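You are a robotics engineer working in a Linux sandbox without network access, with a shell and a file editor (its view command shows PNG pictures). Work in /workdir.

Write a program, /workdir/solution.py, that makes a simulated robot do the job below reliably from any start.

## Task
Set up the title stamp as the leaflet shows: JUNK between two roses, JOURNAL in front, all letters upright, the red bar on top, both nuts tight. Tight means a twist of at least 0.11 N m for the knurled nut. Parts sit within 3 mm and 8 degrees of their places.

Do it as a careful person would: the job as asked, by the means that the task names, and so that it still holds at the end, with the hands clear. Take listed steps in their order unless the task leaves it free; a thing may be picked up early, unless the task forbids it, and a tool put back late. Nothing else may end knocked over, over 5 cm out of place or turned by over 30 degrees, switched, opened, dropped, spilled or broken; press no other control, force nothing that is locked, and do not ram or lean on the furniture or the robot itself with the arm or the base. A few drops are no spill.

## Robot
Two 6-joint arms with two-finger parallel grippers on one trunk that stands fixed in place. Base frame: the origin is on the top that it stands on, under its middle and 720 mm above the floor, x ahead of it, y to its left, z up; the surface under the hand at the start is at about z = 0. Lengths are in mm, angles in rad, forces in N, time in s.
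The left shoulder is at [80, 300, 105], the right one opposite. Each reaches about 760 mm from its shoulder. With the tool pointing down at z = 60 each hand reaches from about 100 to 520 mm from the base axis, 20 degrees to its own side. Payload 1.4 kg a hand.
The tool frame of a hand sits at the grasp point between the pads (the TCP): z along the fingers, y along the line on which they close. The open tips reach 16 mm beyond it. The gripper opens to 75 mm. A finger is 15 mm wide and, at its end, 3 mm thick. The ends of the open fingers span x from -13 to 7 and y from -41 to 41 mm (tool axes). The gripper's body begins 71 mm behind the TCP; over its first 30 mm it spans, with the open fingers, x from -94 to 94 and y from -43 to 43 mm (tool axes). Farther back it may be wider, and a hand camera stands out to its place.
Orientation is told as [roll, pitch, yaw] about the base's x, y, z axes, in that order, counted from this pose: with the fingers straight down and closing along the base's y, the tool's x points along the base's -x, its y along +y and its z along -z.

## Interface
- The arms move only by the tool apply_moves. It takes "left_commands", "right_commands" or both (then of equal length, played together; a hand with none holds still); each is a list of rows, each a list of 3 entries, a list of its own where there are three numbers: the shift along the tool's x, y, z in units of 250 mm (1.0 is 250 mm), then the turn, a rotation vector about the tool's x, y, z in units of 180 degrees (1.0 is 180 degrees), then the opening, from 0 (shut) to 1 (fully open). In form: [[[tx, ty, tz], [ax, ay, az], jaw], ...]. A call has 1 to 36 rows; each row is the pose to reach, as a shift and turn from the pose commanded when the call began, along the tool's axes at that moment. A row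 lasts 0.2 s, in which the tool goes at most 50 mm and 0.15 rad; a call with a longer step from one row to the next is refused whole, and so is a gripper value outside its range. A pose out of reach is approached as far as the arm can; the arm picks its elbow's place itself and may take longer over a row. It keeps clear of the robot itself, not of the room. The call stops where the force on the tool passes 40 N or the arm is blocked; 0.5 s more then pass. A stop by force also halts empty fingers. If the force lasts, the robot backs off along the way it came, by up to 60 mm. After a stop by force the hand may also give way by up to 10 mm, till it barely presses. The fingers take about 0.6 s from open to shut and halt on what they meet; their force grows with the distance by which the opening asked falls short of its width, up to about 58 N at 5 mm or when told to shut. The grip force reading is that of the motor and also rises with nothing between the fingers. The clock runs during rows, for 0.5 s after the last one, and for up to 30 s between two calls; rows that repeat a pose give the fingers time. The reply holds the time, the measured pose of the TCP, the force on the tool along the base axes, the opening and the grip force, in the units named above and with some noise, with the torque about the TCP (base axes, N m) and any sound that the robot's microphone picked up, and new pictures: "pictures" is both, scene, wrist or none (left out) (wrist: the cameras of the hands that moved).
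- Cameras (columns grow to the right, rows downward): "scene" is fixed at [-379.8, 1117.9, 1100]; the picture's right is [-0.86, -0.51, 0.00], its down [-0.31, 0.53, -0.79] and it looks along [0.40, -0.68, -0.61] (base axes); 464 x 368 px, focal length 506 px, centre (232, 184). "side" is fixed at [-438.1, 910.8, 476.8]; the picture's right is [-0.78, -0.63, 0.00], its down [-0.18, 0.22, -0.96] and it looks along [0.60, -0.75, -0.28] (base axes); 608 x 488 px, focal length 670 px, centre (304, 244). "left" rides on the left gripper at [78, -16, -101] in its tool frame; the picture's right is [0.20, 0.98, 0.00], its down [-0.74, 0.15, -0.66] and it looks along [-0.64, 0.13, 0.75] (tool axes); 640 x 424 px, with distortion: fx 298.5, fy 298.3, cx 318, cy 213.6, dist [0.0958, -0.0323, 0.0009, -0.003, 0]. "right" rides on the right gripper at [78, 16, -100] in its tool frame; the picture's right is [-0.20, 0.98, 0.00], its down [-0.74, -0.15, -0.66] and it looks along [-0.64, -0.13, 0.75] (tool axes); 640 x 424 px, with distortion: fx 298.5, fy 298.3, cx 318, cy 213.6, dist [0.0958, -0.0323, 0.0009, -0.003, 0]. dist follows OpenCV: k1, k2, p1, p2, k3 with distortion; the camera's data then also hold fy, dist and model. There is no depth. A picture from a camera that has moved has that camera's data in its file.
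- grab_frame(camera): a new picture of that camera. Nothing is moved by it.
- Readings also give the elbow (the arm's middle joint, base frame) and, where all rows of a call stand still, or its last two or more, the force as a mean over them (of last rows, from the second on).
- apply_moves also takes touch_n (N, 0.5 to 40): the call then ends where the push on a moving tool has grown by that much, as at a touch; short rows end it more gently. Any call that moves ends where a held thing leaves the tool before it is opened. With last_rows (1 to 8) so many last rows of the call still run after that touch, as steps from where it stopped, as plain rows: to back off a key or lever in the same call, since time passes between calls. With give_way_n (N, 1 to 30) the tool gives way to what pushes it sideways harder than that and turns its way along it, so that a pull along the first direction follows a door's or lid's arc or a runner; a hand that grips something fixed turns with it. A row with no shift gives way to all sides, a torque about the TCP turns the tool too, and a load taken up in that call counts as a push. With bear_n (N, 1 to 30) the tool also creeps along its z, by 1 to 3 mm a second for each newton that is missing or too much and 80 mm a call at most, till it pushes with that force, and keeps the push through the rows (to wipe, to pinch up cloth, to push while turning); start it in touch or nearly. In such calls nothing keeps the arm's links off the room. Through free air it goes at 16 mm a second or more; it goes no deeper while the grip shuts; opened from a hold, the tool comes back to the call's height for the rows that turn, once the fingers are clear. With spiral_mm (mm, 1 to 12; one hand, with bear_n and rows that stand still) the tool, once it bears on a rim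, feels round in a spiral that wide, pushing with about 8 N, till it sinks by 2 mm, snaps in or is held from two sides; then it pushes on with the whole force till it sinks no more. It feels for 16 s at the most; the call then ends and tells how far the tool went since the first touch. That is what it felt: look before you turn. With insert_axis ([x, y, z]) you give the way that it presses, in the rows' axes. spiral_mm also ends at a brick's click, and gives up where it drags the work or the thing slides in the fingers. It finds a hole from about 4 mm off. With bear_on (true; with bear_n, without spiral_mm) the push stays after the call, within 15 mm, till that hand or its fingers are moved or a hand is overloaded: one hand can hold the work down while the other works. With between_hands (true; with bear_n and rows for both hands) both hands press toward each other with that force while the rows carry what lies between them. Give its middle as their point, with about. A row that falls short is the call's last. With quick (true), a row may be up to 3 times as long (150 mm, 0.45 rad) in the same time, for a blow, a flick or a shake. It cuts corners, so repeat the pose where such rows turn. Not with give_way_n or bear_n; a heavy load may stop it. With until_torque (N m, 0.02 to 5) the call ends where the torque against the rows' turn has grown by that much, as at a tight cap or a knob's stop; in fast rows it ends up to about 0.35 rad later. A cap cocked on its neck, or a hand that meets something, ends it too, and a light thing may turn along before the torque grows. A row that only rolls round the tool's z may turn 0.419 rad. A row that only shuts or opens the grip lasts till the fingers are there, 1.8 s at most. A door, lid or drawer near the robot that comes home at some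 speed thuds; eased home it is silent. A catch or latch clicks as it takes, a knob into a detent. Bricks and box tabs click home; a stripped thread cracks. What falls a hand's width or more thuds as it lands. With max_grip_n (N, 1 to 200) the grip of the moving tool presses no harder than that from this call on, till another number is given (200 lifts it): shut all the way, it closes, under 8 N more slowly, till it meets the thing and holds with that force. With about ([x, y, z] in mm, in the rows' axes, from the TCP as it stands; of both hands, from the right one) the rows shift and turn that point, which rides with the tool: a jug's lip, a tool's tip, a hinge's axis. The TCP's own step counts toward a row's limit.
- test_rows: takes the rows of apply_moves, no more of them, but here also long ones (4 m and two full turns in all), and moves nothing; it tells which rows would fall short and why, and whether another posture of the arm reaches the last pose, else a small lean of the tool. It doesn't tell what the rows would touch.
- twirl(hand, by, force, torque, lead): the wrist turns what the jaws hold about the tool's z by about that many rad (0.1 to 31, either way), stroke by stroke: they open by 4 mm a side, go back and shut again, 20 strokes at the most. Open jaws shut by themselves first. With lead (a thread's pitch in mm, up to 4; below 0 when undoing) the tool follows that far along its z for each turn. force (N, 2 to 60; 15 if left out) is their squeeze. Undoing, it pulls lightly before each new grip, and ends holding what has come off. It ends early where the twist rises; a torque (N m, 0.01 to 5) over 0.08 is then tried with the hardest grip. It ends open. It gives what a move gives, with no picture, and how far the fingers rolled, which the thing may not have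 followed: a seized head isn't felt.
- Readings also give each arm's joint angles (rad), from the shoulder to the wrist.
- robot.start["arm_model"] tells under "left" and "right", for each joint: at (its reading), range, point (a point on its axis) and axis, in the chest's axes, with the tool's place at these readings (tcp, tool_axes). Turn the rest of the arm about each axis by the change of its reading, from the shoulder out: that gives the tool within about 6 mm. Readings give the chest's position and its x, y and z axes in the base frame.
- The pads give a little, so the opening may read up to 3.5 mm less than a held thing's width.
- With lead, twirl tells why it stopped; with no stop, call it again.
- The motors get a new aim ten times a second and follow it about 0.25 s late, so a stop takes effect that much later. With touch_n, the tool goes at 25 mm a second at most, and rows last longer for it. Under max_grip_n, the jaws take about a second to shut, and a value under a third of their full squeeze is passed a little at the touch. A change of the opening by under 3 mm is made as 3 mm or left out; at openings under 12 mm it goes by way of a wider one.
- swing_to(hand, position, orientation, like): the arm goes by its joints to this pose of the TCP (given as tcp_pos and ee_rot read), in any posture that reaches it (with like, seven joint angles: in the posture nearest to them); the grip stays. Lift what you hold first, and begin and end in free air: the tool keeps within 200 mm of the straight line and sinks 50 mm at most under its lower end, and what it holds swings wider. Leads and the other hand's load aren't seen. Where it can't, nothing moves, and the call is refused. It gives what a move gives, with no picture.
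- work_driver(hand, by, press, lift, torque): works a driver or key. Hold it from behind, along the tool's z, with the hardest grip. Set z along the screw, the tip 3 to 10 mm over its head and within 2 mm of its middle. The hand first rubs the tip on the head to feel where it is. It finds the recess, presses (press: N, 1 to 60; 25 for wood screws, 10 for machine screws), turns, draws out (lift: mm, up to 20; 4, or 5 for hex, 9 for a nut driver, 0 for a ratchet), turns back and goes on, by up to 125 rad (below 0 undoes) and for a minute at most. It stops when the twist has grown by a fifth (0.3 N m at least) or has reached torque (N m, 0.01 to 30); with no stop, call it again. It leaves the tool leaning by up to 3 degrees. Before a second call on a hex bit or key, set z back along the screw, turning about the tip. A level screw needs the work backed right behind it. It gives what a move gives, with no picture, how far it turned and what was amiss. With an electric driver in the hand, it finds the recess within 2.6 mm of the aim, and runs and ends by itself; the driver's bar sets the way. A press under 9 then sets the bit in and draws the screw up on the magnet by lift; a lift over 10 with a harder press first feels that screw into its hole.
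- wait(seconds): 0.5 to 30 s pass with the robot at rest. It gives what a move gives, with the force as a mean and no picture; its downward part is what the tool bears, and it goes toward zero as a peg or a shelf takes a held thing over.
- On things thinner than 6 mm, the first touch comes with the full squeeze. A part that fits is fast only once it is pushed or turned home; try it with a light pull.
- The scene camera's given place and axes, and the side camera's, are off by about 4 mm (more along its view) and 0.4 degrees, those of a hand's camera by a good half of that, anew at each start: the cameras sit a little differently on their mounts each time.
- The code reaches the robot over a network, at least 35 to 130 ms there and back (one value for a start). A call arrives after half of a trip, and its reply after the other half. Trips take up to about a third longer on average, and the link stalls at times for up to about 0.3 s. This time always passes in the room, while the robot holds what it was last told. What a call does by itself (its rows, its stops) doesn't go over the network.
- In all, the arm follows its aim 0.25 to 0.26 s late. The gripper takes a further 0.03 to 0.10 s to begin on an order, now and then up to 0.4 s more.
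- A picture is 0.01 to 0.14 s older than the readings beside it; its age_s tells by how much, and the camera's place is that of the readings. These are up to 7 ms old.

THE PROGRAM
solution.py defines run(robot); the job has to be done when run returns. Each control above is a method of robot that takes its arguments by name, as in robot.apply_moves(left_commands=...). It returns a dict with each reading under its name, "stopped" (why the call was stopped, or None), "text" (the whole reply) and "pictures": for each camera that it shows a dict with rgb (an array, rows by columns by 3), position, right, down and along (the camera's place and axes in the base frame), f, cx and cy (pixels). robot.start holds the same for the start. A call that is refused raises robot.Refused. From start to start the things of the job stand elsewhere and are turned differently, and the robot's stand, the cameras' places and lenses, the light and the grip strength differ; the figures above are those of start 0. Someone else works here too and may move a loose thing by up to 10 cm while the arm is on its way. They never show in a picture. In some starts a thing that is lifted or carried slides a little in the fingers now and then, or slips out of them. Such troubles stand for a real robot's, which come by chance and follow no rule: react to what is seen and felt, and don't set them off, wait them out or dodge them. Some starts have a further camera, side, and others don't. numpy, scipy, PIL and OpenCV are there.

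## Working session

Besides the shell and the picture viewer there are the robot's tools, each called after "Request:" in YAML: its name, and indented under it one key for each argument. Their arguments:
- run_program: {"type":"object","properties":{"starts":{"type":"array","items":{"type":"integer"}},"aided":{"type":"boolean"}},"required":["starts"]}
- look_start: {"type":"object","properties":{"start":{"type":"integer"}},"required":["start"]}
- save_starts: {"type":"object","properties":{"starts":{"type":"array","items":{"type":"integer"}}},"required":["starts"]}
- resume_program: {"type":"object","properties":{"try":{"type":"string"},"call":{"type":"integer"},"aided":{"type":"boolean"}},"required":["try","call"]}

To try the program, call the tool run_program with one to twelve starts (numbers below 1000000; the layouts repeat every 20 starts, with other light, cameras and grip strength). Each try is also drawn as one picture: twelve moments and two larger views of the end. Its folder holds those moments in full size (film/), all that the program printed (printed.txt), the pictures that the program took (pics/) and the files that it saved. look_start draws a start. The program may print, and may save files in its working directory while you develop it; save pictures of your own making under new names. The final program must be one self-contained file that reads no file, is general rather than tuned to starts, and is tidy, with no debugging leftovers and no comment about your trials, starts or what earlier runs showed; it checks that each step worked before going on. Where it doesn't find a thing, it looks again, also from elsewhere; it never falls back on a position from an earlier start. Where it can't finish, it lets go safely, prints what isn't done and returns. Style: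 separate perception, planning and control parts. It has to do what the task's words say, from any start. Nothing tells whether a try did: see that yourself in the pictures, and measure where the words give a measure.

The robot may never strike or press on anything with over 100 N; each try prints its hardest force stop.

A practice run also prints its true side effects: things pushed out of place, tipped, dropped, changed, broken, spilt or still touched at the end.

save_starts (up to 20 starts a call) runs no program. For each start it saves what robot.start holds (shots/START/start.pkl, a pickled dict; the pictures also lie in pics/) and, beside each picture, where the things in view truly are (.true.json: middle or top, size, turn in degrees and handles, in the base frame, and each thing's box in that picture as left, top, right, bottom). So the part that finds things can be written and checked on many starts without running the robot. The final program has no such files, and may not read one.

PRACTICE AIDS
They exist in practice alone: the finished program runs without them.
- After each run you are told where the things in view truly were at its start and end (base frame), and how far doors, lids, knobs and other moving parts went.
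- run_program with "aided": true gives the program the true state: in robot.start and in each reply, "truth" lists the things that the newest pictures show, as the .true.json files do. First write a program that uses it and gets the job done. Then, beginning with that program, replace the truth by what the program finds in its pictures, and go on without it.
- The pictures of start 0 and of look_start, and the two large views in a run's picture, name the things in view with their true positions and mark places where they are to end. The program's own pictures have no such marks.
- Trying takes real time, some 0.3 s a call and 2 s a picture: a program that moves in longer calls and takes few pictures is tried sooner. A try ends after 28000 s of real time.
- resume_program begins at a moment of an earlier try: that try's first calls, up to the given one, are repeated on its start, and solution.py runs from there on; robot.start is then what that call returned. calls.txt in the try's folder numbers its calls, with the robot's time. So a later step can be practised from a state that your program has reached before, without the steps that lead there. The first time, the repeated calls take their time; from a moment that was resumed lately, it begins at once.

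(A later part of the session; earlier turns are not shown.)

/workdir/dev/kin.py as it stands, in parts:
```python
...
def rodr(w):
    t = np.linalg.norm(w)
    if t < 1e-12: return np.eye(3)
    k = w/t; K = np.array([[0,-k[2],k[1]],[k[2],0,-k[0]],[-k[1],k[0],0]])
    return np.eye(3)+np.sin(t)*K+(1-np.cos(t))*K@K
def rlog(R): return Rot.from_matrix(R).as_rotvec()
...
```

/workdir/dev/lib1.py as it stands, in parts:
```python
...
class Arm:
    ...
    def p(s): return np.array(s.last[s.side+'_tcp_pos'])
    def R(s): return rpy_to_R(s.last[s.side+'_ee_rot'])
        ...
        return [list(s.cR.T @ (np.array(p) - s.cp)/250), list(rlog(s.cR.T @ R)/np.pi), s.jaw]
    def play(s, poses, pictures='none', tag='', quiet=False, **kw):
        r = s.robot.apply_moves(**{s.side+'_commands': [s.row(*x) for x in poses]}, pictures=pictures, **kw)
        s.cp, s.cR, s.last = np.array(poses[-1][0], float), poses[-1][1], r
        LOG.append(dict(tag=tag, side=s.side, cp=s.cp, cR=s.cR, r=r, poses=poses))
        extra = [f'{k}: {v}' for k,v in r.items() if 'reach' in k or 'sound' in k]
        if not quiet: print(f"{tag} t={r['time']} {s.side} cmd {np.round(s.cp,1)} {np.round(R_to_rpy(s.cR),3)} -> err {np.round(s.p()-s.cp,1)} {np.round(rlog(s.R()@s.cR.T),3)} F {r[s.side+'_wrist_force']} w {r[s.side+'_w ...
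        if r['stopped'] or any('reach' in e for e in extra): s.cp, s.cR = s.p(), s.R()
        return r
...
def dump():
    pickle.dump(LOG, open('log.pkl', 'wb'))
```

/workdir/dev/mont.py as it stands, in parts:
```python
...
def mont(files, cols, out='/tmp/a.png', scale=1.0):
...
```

View /tmp/a.png

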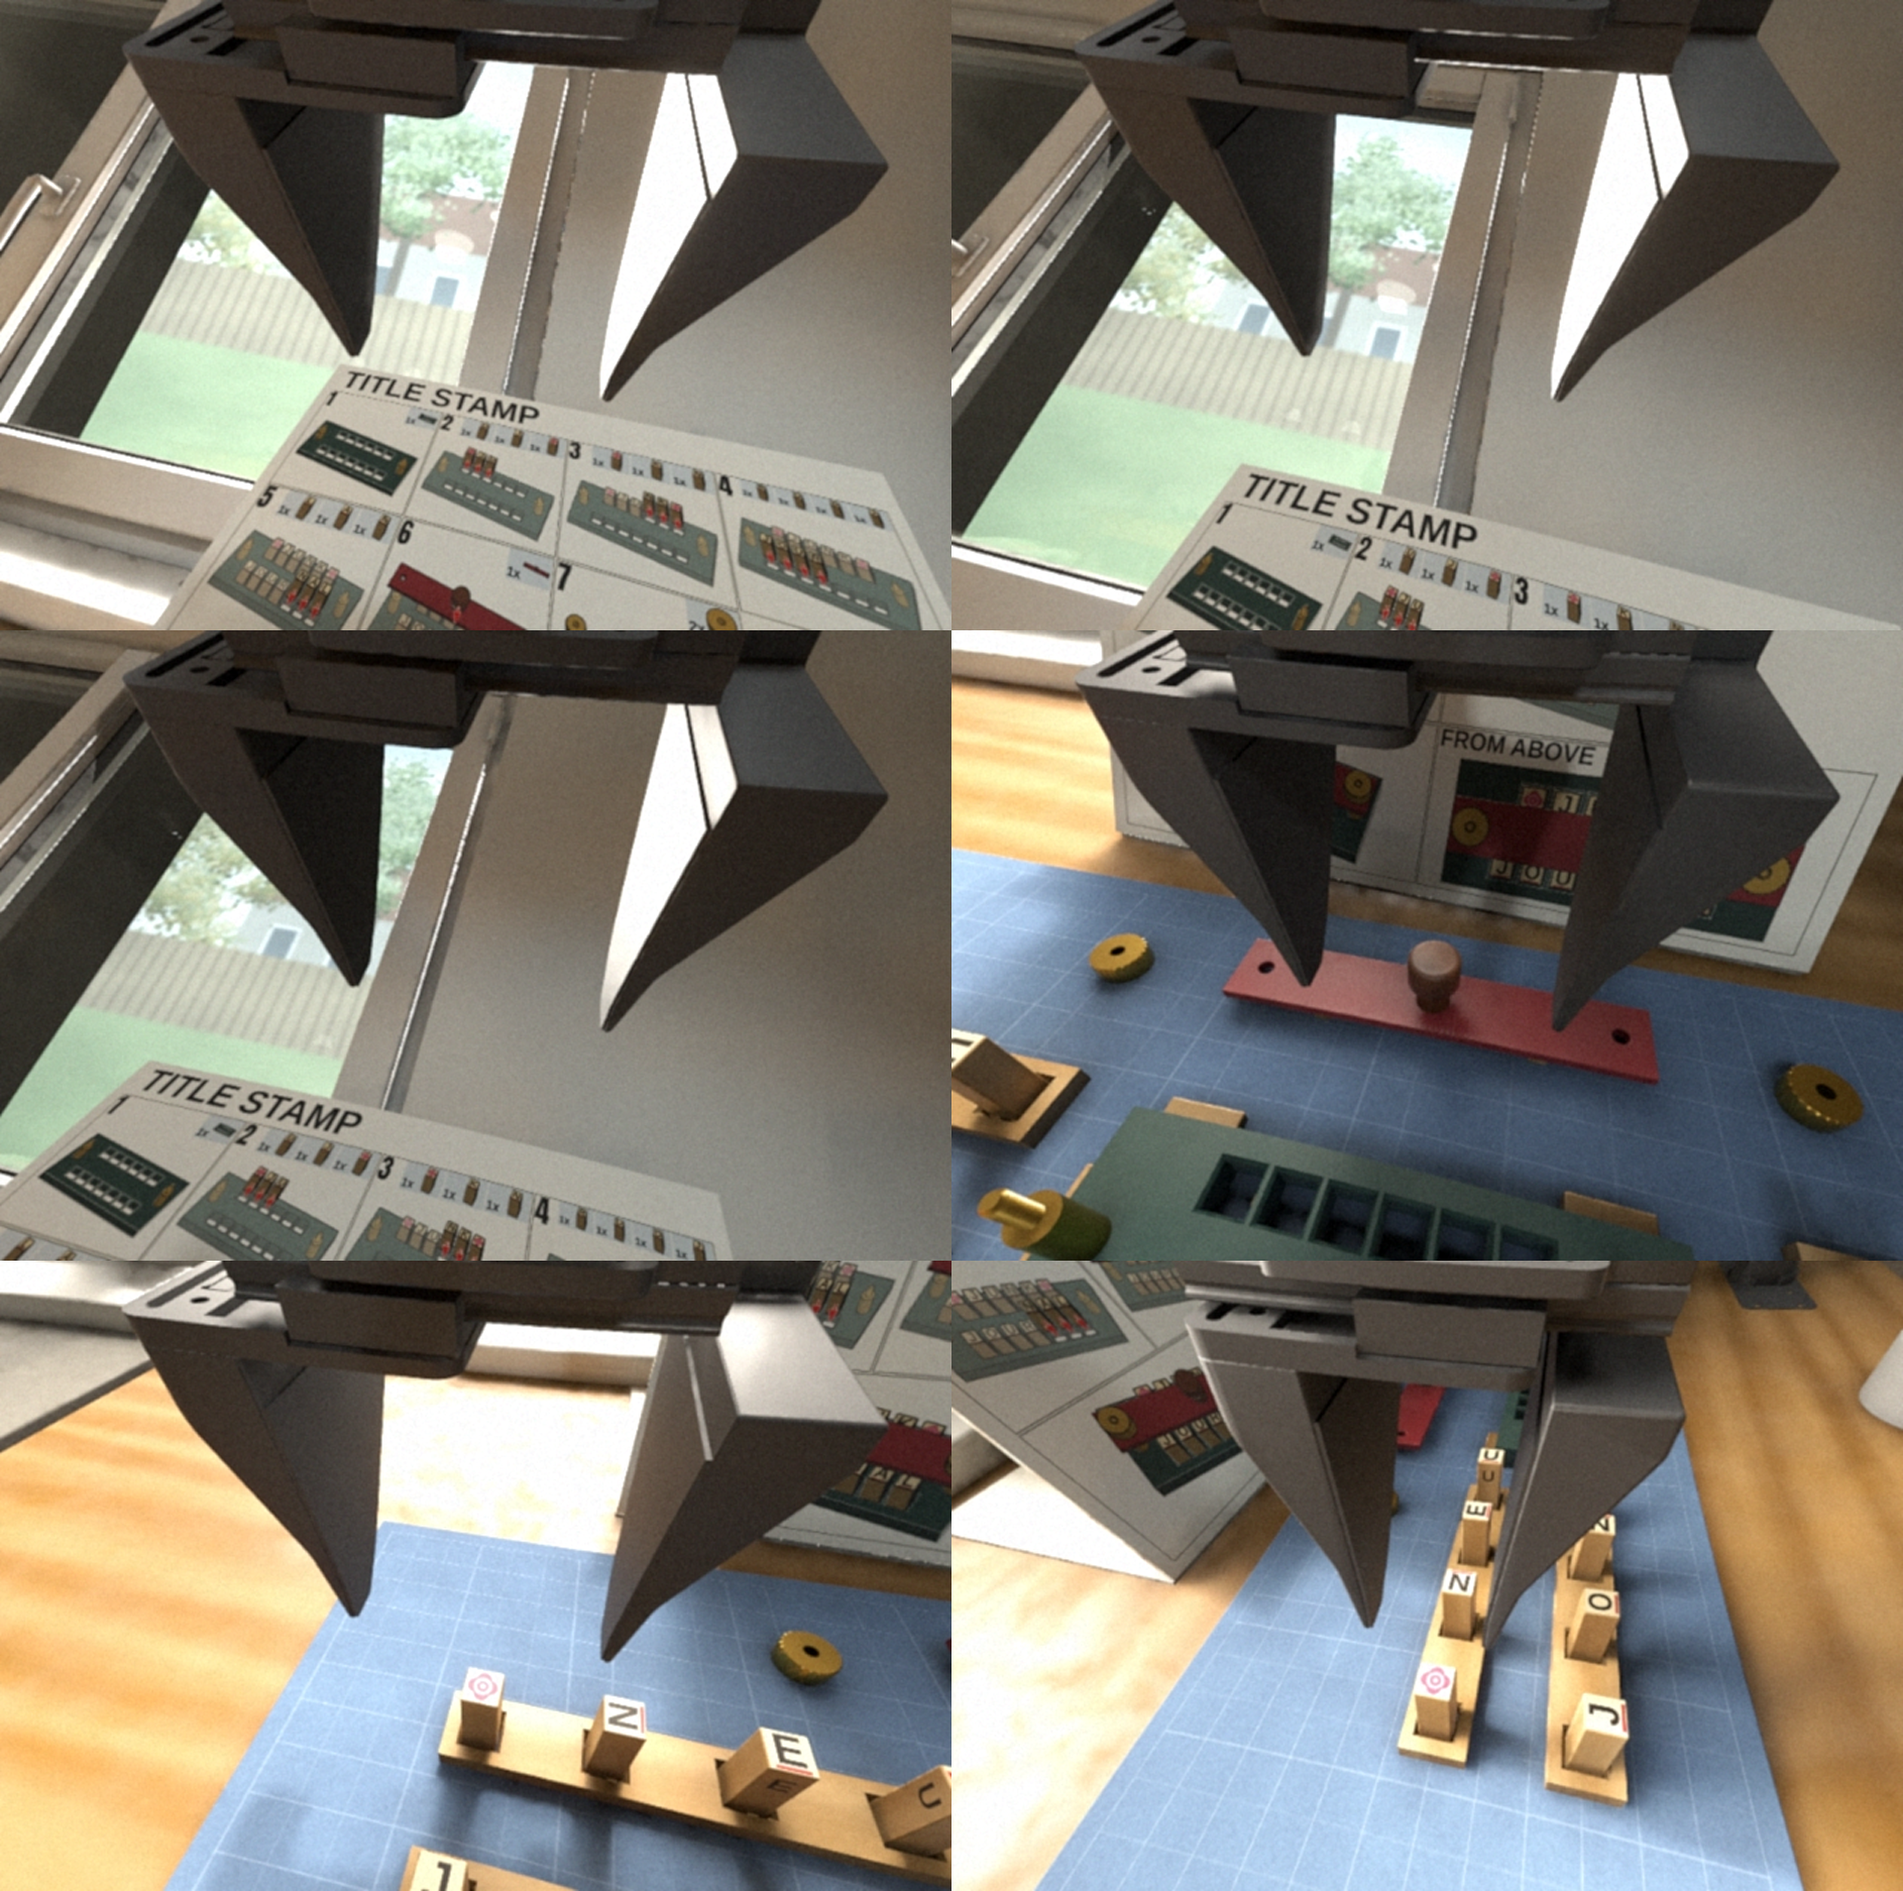

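```bash
cd /workdir; cat > dev/cam.py <<'EOF'
import numpy as np, cv2
from kin import *
class Cam:
    def __init__(s, pic):
        s.rgb = pic['rgb']; s.t = np.array(pic['position'],float)
        s.R = Rot.from_matrix(np.array([pic['right'],pic['down'],pic['along']]).T).as_matrix()
        s.fx = pic['f']; s.fy = pic.get('fy',pic['f']); s.cx, s.cy = pic['cx'], pic['cy']
        s.d = np.array(pic.get('dist',np.zeros(5)),float)
    def pix(s, Q):
        z = np.maximum(Q[...,2],1e-3); x, y = Q[...,0]/z, Q[...,1]/z
        r2 = np.minimum(x*x+y*y,2.2); k1,k2,p1,p2,k3 = s.d
        g = 1+r2*(k1+r2*(k2+r2*k3))
        return np.stack([s.fx*(x*g+2*p1*x*y+p2*(r2+2*x*x))+s.cx, s.fy*(y*g+p1*(r2+2*y*y)+2*p2*x*y)+s.cy],-1)
    def proj(s, P): return s.pix((np.asarray(P,float)-s.t)@s.R)
    def ray(s, uv):
        K=np.array([[s.fx,0,s.cx],[0,s.fy,s.cy],[0,0,1]])
        xy=cv2.undistortPointsIter(np.asarray(uv,float).reshape(-1,1,2),K,s.d,None,None,(3,30,1e-8)).reshape(-1,2)
        return np.c_[xy,np.ones(len(xy))]@s.R.T
    def hit(s, uv, z):
        d=s.ray(uv); return s.t+d*((z-s.t[2])/d[:,2])[:,None]
    def top(s, z, x0,x1,y0,y1,res=0.5, img=None):
        xs=np.arange(x1,x0,-res); ys=np.arange(y1,y0,-res)
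        X,Y=np.meshgrid(xs,ys,indexing='ij')
        uv=s.proj(np.stack([X,Y,np.full_like(X,z)],-1)).astype(np.float32)
        return cv2.remap(s.rgb if img is None else img,uv[...,0],uv[...,1],cv2.INTER_CUBIC)
EOF
cat > /tmp/t.py <<'EOF'
import sys; sys.path.insert(0,'dev')
from cam import *; from mont import mont
import pickle
L=pickle.load(open('runs/004_start1/log.pkl','rb'))
ims=[]
for i in (2,6):
    c=Cam(L[i]['r']['pictures']['left'])
    im=c.top(6,150,450,-180,420,1/3)[...,::-1].copy()
    for x in range(150,451,50): cv2.putText(im,str(x),(0,int((450-x)*3)),0,.5,(0,255,255)); cv2.line(im,(30,int((450-x)*3)),(50,int((450-x)*3)),(0,255,255))
    for y in range(-150,420,50): cv2.putText(im,str(y),(int((420-y)*3),30),0,.5,(0,255,255)); cv2.line(im,(int((420-y)*3),0),(int((420-y)*3),20),(0,255,255))
    for t in L[0]['r']['truth']:
        x,y,_=t['centre']; cv2.drawMarker(im,(int((420-y)*3),int((450-x)*3)),(0,0,255),0,12)
    ims.append(im)
mont(ims,1)
EOF
python3 /tmp/t.py
```

```text
(no output)
```

View /tmp/a.png

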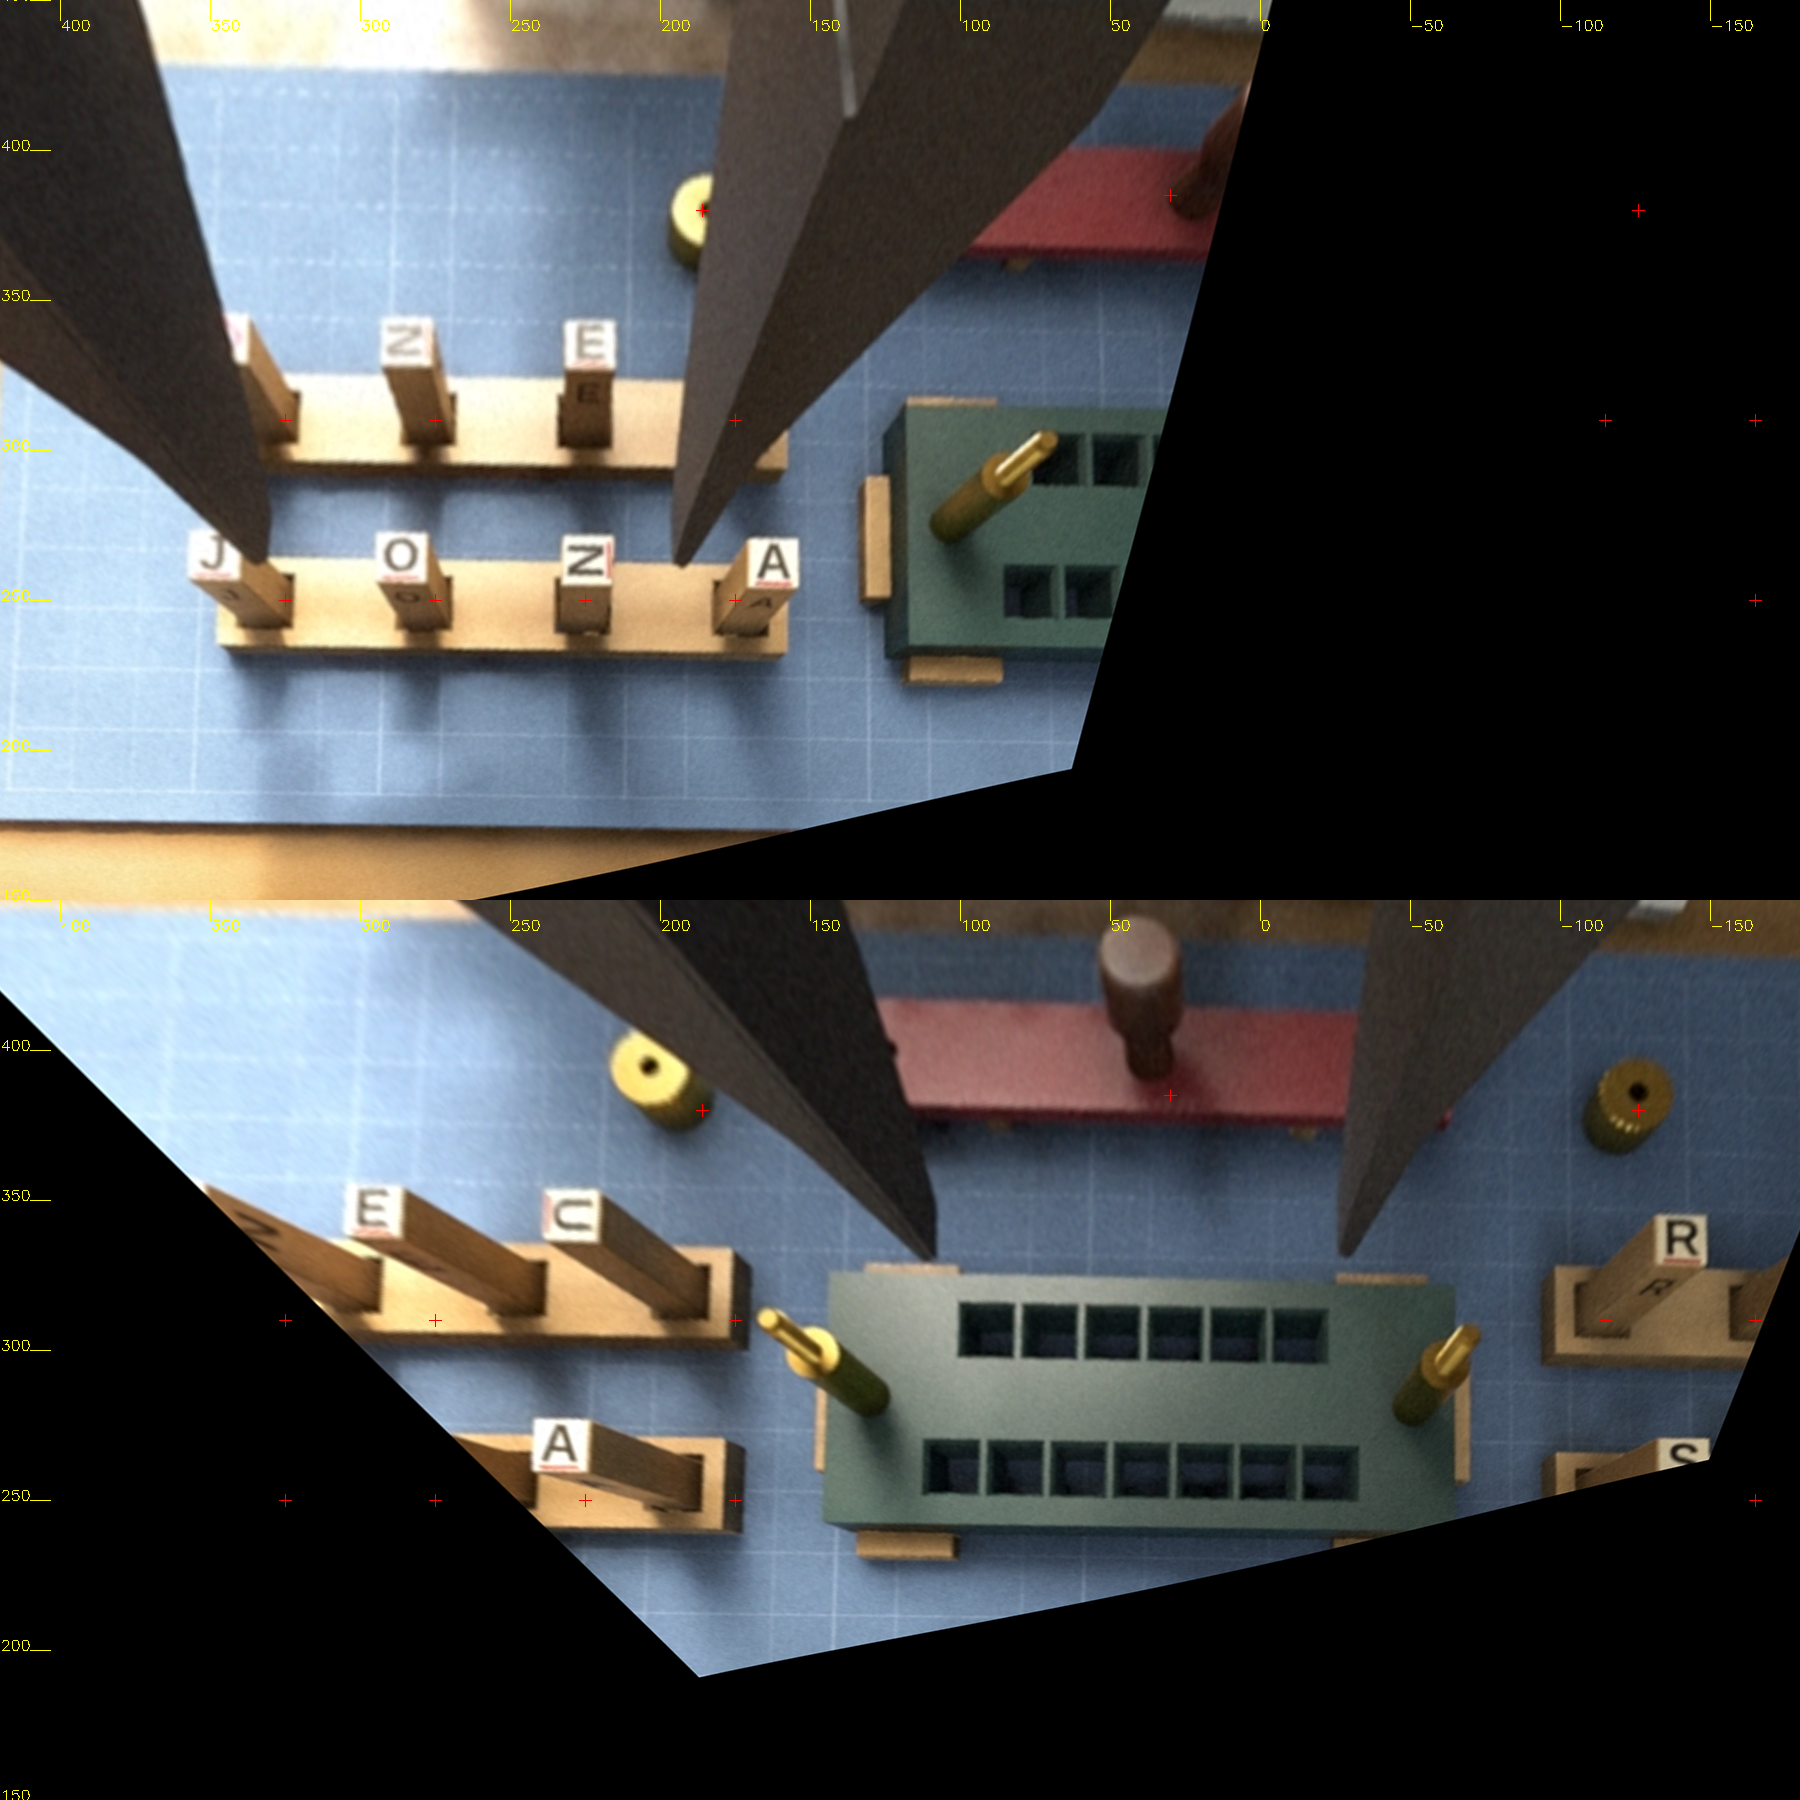

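```bash
cd /workdir; cat > dev/ba.py <<'EOF'
import sys; sys.path.insert(0,'/workdir/dev')
from cam import *; from mont import mont
import pickle, copy
from scipy.optimize import least_squares
from scipy.ndimage import gaussian_filter1d
def samp(img, uv):
    sh=uv.shape[:-1]
    m=uv.reshape(sh[0],-1,2).astype(np.float32)
    o=cv2.remap(img,m[...,0],m[...,1],cv2.INTER_LINEAR,borderMode=cv2.BORDER_REPLICATE)
    return o.reshape(sh+img.shape[2:])
def occluded(t,P,boxes):
    d=P-t; d=np.where(np.abs(d)<1e-9,1e-9,d)
    out=np.zeros(len(P),bool)
    for lo,hi in boxes:
        a=(np.array(lo)-t)/d; b=(np.array(hi)-t)/d
        tn=np.minimum(a,b).max(1); tf=np.maximum(a,b).min(1)
        out|=(tn<tf)&(tn*np.linalg.norm(d,axis=1)<np.linalg.norm(d,axis=1)-1.0)
    return out
PAR=dict(hx=280.,hy=30.,hz=20.,hw=38.,hl=96.,pitch=19.5,row=21.,pk=8.5,pky=8.5,gx=4.,gy=10.,gpx=20.,gpy=20.,rw=14.,rl=92.,rz=14.,sw=7.)
def rect(cx,cy,z,a,b,n1,n2,kind,m=1.5):
    o=[]
    for s in (-1,1):
        for v in np.linspace(-1,1,n2): o.append((cx+s*a,cy+v*(b-m),z,0,1,0,s,0,kind))
        for v in np.linspace(-1,1,n1): o.append((cx+v*(a-m),cy+s*b,z,1,0,0,0,s,kind))
    return o
STAMPS=[(x,30+s*y) for x in (250,310) for s in (-1,1) for y in (145,195,245,295)]
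def model(p):
    o=[]
    o+=rect(p['hx'],p['hy'],p['hz'],p['hw'],p['hl'],12,30,0)
    for r,n in ((-1,7),(1,6)):
        for i in range(n): o+=rect(p['hx']+r*p['row'],p['hy']+(i-(n-1)/2)*p['pitch'],p['hz'],p['pk'],p['pky'],3,3,1,3)
    for x,y in STAMPS: o+=rect(x,y,48,p['sw'],p['sw'],3,3,2,3)
    for x in (250,310):
        for y in (250,-190): o+=rect(x,y,p['rz'],p['rw'],p['rl'],4,20,3)
    for i in range(-5,7):
        for j in range(-18,19):
            o.append((300+p['gx']+i*p['gpx'],30+p['gy']+(j+.5)*p['gpy'],6,0,1,0,0,0,4))
            o.append((300+p['gx']+(i+.5)*p['gpx'],30+p['gy']+j*p['gpy'],6,1,0,0,0,0,4))
    return np.array(o)
def boxes(p):
    b=[((x-8,y-8,6),(x+8,y+8,48)) for x,y in STAMPS]
    b+=[((p['hx']-p['hw'],p['hy']-p['hl'],0),(p['hx']+p['hw'],p['hy']+p['hl'],p['hz']))]
    b+=[((272,30+s*80-8,0),(288,30+s*80+8,72)) for s in (-1,1)]
    b+=[((x-p['rw'],y-p['rl'],0),(x+p['rw'],y+p['rl'],p['rz'])) for x in (250,310) for y in (250,-190)]
    b+=[((365,-70,0),(405,130,22))]
    return b
def fingermask(c):
    m=np.zeros(c.rgb.shape[:2],np.uint8)
    for poly in ([(228,148),(242,150),(190,380),(90,400),(30,310)],[(392,180),(410,178),(500,290),(570,390),(375,380)],[(60,370),(310,335),(570,340),(570,424),(60,424)]):
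        cv2.fillPoly(m,[np.array(poly)],1)
    return m>0
def measure(c,M,bx,r,kinds):
    P=M[:,:3]; uv=c.proj(P); T=c.proj(P+M[:,3:6])-uv; T/=np.linalg.norm(T,axis=1)[:,None]+1e-9
    N=np.c_[-T[:,1],T[:,0]]
    Q=(P-c.t)@c.R
    ok=(Q[:,2]>30)&(uv[:,0]>4)&(uv[:,0]<635)&(uv[:,1]>4)&(uv[:,1]<419)&np.isin(M[:,8],kinds)&(Q[:,2]<330)
    ok&=~occluded(c.t,P,bx)
    ok[ok]&=~fingermask(c)[uv[ok,1].astype(int),uv[ok,0].astype(int)]
    i=np.nonzero(ok)[0]; uv,T,N=uv[i],T[i],N[i]
    out=c.proj(P[i]+np.c_[M[i,6:8],np.zeros(len(i))])-uv
    N*=np.where((out*N).sum(1)<0,-1,1)[:,None]
    s=np.arange(-r-4,r+4.01,.25); a=np.arange(-2,2.1,1)
    g=uv[:,None,None]+s[None,:,None,None]*N[:,None,None]+a[None,None,:,None]*T[:,None,None]
    img=(c.rgb/255.).astype(np.float32)
    pr=samp(img,g).mean(2)
    lum=pr.mean(2)
    d1=gaussian_filter1d(pr,3,axis=1,order=1)*4
    d2=-gaussian_filter1d(lum,4,axis=1,order=2)*16
    k=M[i,8][:,None]
    sc=np.where(k==4,d2*4,np.where(k==1,d1.mean(2),np.where(k==2,-d1.mean(2),np.linalg.norm(d1,axis=2))))
    sc=sc[:,16:-16]; s=s[16:-16]
    j=sc.argmax(1); v=sc[np.arange(len(j)),j]
    good=(j>0)&(j<len(s)-1)&(v>0.012)
    blue=(pr[:,:,2]-pr[:,:,0]).min(1)>0.05
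    good&=(k[:,0]!=4)|blue
    j=np.clip(j,1,len(s)-2); ii=np.arange(len(j))
    off=s[j]+.25*.5*(sc[ii,j-1]-sc[ii,j+1])/np.minimum(sc[ii,j-1]-2*v+sc[ii,j+1],-1e-9)
    return i[good],(uv+off[:,None]*N)[good],N[good]
def moved(c,x):
    c=copy.copy(c); c.t=c.t+x[:3]; c.R=rodr(x[3:6]/200)@c.R; return c
def fitpose(c,M,bx,sched):
    for r,kinds in sched:
        i,uv,N=measure(c,M,bx,r,kinds)
        if len(i)<10: return c,0,9
        f=lambda x:np.r_[((moved(c,x).proj(M[i,:3])-uv)*N).sum(1),x*.02]
        o=least_squares(f,np.zeros(6),loss='cauchy',f_scale=max(.5,r/6))
        c=moved(c,o.x)
    return c,len(i),np.median(np.abs(o.fun))
def draw(c,M,bx,sc=2):
    im=cv2.resize(c.rgb[...,::-1],None,fx=sc,fy=sc,interpolation=cv2.INTER_CUBIC)
    P=M[:,:3]; ok=~occluded(c.t,P,bx)&(((P-c.t)@c.R)[:,2]>30)
    for u in c.proj(P[ok]):
        if np.abs(u).max()<700: cv2.circle(im,tuple(np.round(((u+.5)*sc-.5)*16).astype(int)),16,(0,0,255),-1,cv2.LINE_AA,4)
    return im
EOF
cat > /tmp/t.py <<'EOF'
import sys; sys.path.insert(0,'dev')
from ba import *
L=pickle.load(open('runs/004_start1/log.pkl','rb'))
M=model(PAR); bx=boxes(PAR)
ims=[];cs={}
for n in (2,3,4,5,6,7,12,13):
    c0=Cam(L[n]['r']['pictures']['left'])
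    best=None
    for dx in (-6,0,6):
      for dy in (-8,0,8):
        c,k,e=fitpose(moved(c0,np.array([dx,dy,0,0,0,0.])),M,bx,[(12,(0,2,3)),(8,(0,2,3)),(5,(0,1,2,3)),(3,(0,1,2,3))])
        if best is None or k/(e+.5)>best[1]/(best[2]+.5): best=c,k,e
    c,k,e=best; cs[n]=c
    print(n,k,e,np.round(c.t-c0.t,1),np.round(np.degrees(rlog(c.R@c0.R.T)),2))
    ims.append(draw(c,M,bx,1.5))
pickle.dump(cs,open('/tmp/cs.pkl','wb'))
mont([ims[i] for i in (0,1,4,7)],2)
EOF
time python3 /tmp/t.py
```

```text
2 149 0.3688176506324038 [-5.6  9.3 -5.7] [-2.97 -2.85 -0.02]
3 302 0.7015943117686361 [-2.7 -3.9 -5.6] [-0.81 -2.21  1.35]
4 287 0.38621680701575717 [-0.3 -5.2 -5.1] [-0.9  -1.33  0.53]
5 250 0.31120567212081973 [-0.5 -8.4 -2.3] [-0.1  -0.78  1.05]
6 275 0.3601520676848744 [ 1.4 -5.7 -3.5] [-0.72 -0.75  0.73]
7 226 0.30582917511133634 [-0.4 -3.3 -2.9] [-0.97 -0.7   0.48]
12 264 0.7191809264751651 [ 1.2 -3.  -4.4] [-1.01 -0.65 -0.5 ]
13 266 0.31266988210257707 [-3.5 -1.6 -7.2] [-1.55 -1.75  0.47]
real	0m6.305s
user	0m6.354s
sys	0m0.192s
```

View /tmp/a.png

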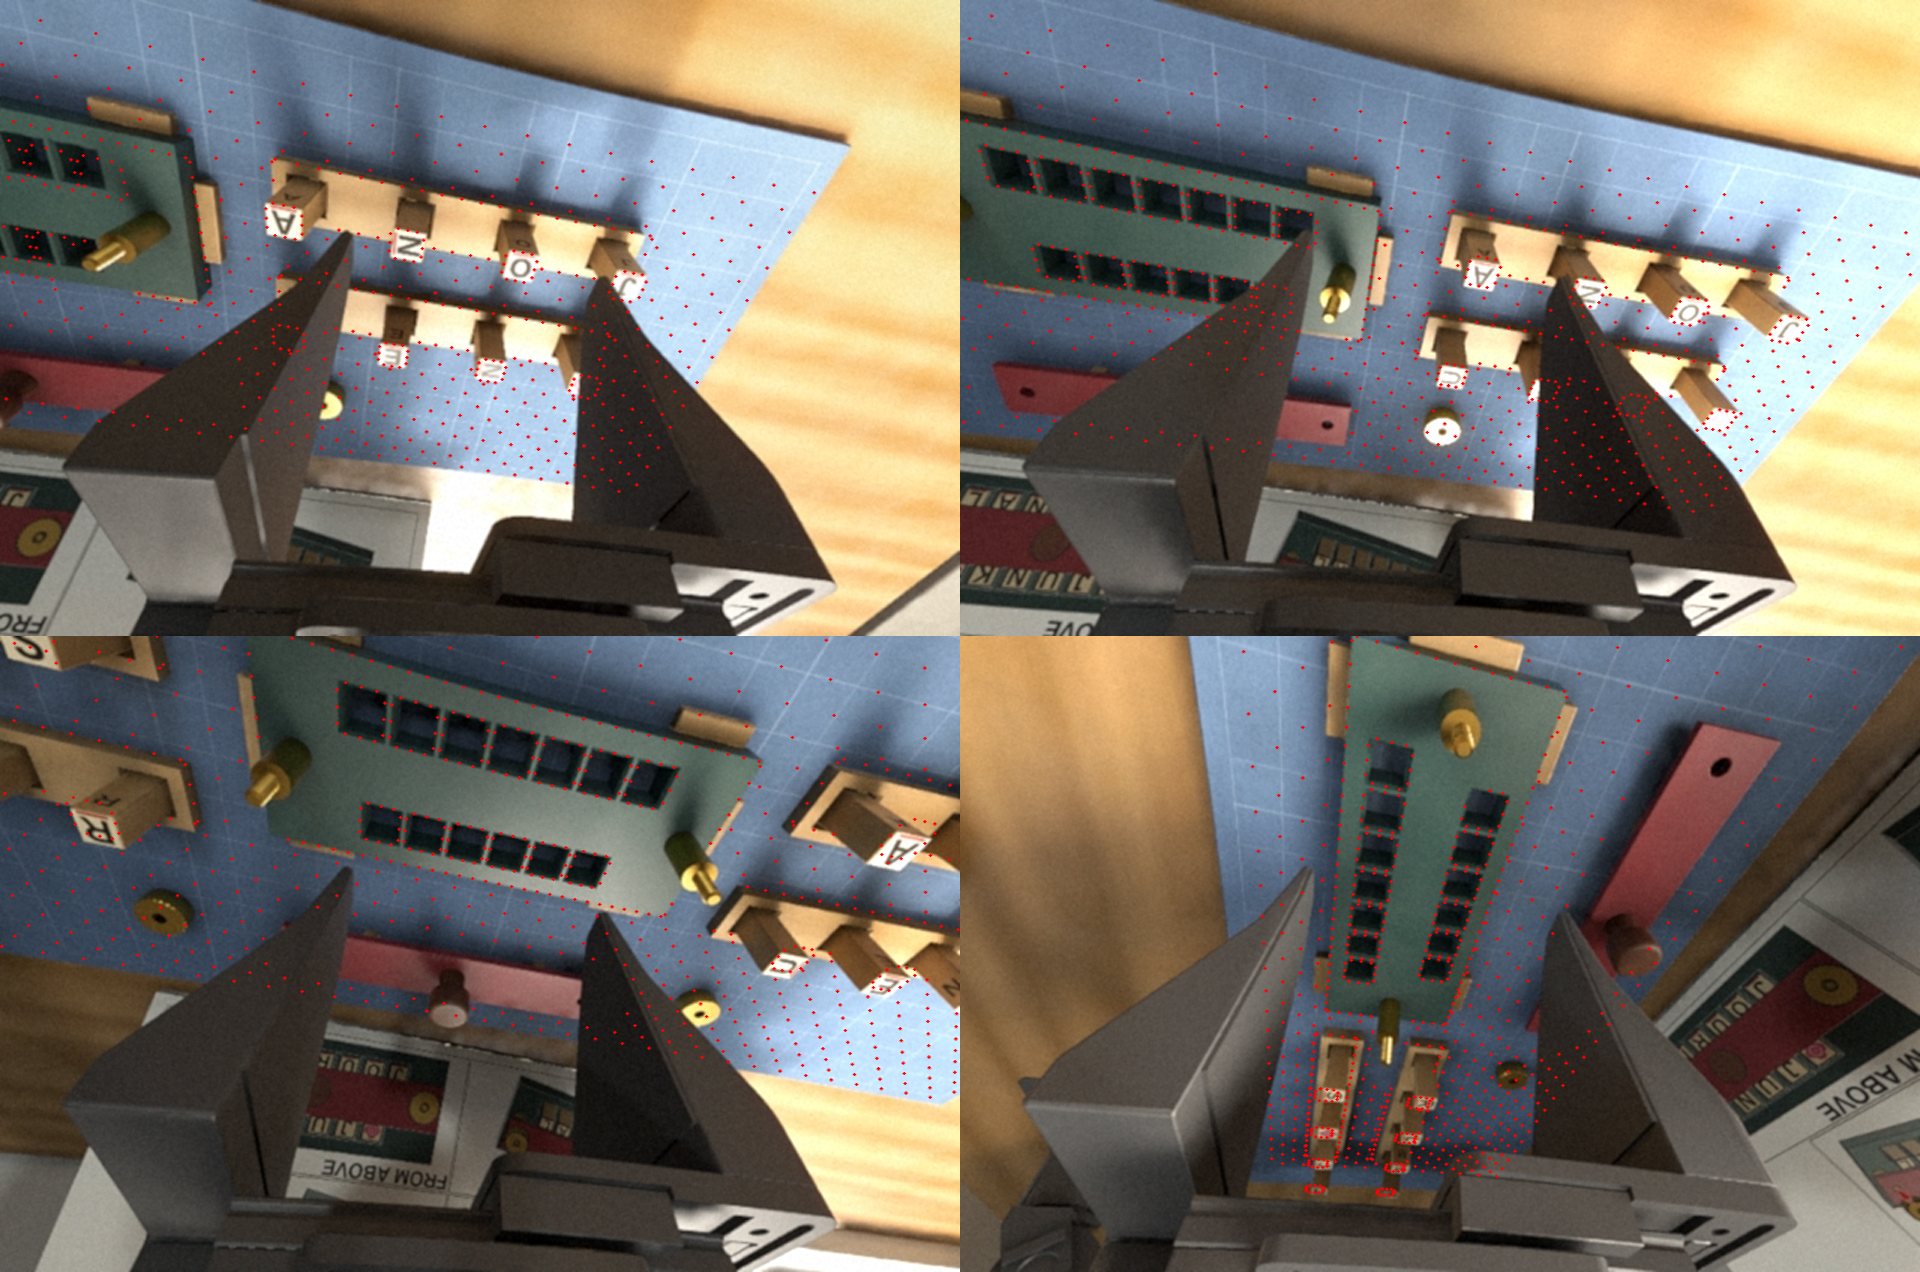

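```bash
cd /workdir; cat > /tmp/t.py <<'EOF'
import sys; sys.path.insert(0,'dev')
from ba import *
L=pickle.load(open('runs/004_start1/log.pkl','rb'))
cs=pickle.load(open('/tmp/cs.pkl','rb'))
p=dict(PAR)
def bundle(cs,p,keys,r,kinds):
    M=model(p); bx=boxes(p)
    D=np.stack([(model({**p,k:p[k]+1})-M)[:,:3] for k in keys],-1)
    ms={n:measure(c,M,bx,r,kinds) for n,c in cs.items()}
    def f(x):
        P=M[:,:3]+D@x[:len(keys)]
        return np.concatenate([((moved(c,x[len(keys)+6*j:len(keys)+6*j+6]).proj(P[ms[n][0]])-ms[n][1])*ms[n][2]).sum(1) for j,(n,c) in enumerate(cs.items())]+[x*.01])
    o=least_squares(f,np.zeros(len(keys)+6*len(cs)),loss='cauchy',f_scale=max(.3,r/8),max_nfev=15)
    p={**p,**{k:p[k]+o.x[j] for j,k in enumerate(keys)}}
    cs={n:moved(c,o.x[len(keys)+6*j:len(keys)+6*j+6]) for j,(n,c) in enumerate(cs.items())}
    print(np.median(np.abs(o.fun)),{k:round(float(v),2) for k,v in p.items()})
    return cs,p
del cs[2]
keys=['hx','hy','hz','hw','hl','pitch','row','pk','pky','rw','rl','rz','sw']
for r in (5,4,3,2): cs,p=bundle(cs,p,keys,r,(0,1,2,3))
M=model(p); bx=boxes(p)
for n,ref in ((2,3),(1,3),(8,7),(11,3),(len(L)-2,3),(len(L)-1,3),(len(L)-8,6),(len(L)-7,6)):
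    c0=Cam(L[n]['r']['pictures']['left']); r0=Cam(L[ref]['r']['pictures']['left'])
    c=moved(c0,np.r_[cs[ref].t-r0.t,200*rlog(cs[ref].R@r0.R.T)])
    c,k,e=fitpose(c,M,bx,[(8,(0,2,3)),(5,(0,2,3)),(5,(0,1,2,3)),(3,(0,1,2,3))]); print(n,k,e)
    cs[n]=c
pickle.dump((cs,p),open('/tmp/cs2.pkl','wb'))
ims=[]
for n in (2,3,4):
    im=cs[n].top(6,150,450,-180,440,1/3,img=cs[n].rgb.mean(2).astype(np.float32))
    ims.append(im)
for n,c in cs.items():
    c0=Cam(L[n]['r']['pictures']['left']); print(n,L[n]['tag'],np.round(c.t-c0.t,1),np.round(np.degrees(rlog(c.R@c0.R.T)),2))
im=cs[3].top(6,150,450,-180,440,1/3)[...,::-1].copy()
for x in range(160,451,20): cv2.putText(im,str(x),(0,int((450-x)*3)),0,.5,(0,255,255)); cv2.line(im,(30,int((450-x)*3)),(150,int((450-x)*3)),(0,255,255))
for y in range(-170,440,20): cv2.putText(im,str(y),(int((440-y)*3),800),0,.5,(0,0,255)); cv2.line(im,(int((440-y)*3),770),(int((440-y)*3),820),(0,0,255))
mont([im],1)
EOF
time python3 /tmp/t.py
```

```text
0.15639048896510188 {'hx': 275.35, 'hy': 30.06, 'hz': 21.94, 'hw': 38.12, 'hl': 94.94, 'pitch': 19.01, 'row': 20.95, 'pk': 8.37, 'pky': 8.39, 'gx': 4.0, 'gy': 10.0, 'gpx': 20.0, 'gpy': 20.0, 'rw': 14.22, 'rl': 90.33, 'rz': 15.11, 'sw': 7.07}
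0.14393606405046303 {'hx': 275.06, 'hy': 30.09, 'hz': 21.78, 'hw': 38.18, 'hl': 95.05, 'pitch': 19.03, 'row': 20.99, 'pk': 8.38, 'pky': 8.4, 'gx': 4.0, 'gy': 10.0, 'gpx': 20.0, 'gpy': 20.0, 'rw': 14.23, 'rl': 90.07, 'rz': 14.77, 'sw': 7.06}
0.1401868651289983 {'hx': 275.01, 'hy': 30.14, 'hz': 21.82, 'hw': 38.16, 'hl': 95.02, 'pitch': 19.03, 'row': 20.98, 'pk': 8.38, 'pky': 8.4, 'gx': 4.0, 'gy': 10.0, 'gpx': 20.0, 'gpy': 20.0, 'rw': 14.23, 'rl': 90.08, 'rz': 14.76, 'sw': 7.07}
0.13324222038037642 {'hx': 275.0, 'hy': 30.14, 'hz': 21.85, 'hw': 38.16, 'hl': 94.99, 'pitch': 19.03, 'row': 20.98, 'pk': 8.38, 'pky': 8.4, 'gx': 4.0, 'gy': 10.0, 'gpx': 20.0, 'gpy': 20.0, 'rw': 14.23, 'rl': 90.09, 'rz': 14.77, 'sw': 7.07}
2 177 0.11372802137768782
1 169 0.1537229732921233
8 308 0.2313132270654651
11 272 0.15782282409410364
84 53 0.12922254711598502
85 117 0.18495749569474434
78 165 0.20551174123535257
79 104 0.2031396963484561
3 rack [-6.2 -2.8 -6. ] [-0.8  -2.53  0.54]
4 holder [-7.1 -4.3 -6.6] [-1.01 -2.08  0.51]
5 holder [-6.2 -4.2 -5.2] [-0.97 -1.59  0.62]
6 holder [-6.4 -4.4 -5.3] [-0.94 -1.86  0.64]
7 holder [-6.1 -3.6 -5.1] [-1.   -1.59  0.58]
12 holder [-9.5 -3.9 -5.4] [-1.06 -1.9   0.87]
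13 holder [-9.6 -4.  -5.2] [-1.05 -2.01  0.63]
2 rack [-5.2 -0.9 -6.4] [-0.38 -2.85  0.74]
1 rack [-5.2 -1.2 -4. ] [-0.5  -2.35  0.68]
8 holder [-7.7 -5.9 -4.1] [-1.15 -1.09  0.45]
11 rack [-5.9 -3.  -4.3] [-0.72 -2.23  0.54]
84 rose [-5.1 -7.4 -5.4] [-0.58 -2.68  0.4 ]
85 rose [-8.5  0.9 -0.9] [-0.44 -2.98  0.89]
78 bar [-7.5 -4.6 -5.6] [-0.81 -2.13  0.42]
79 bar [-5.3 -4.1 -4.8] [-0.76 -1.63  0.47]
real	0m2.855s
user	0m4.077s
sys	0m0.339s
```

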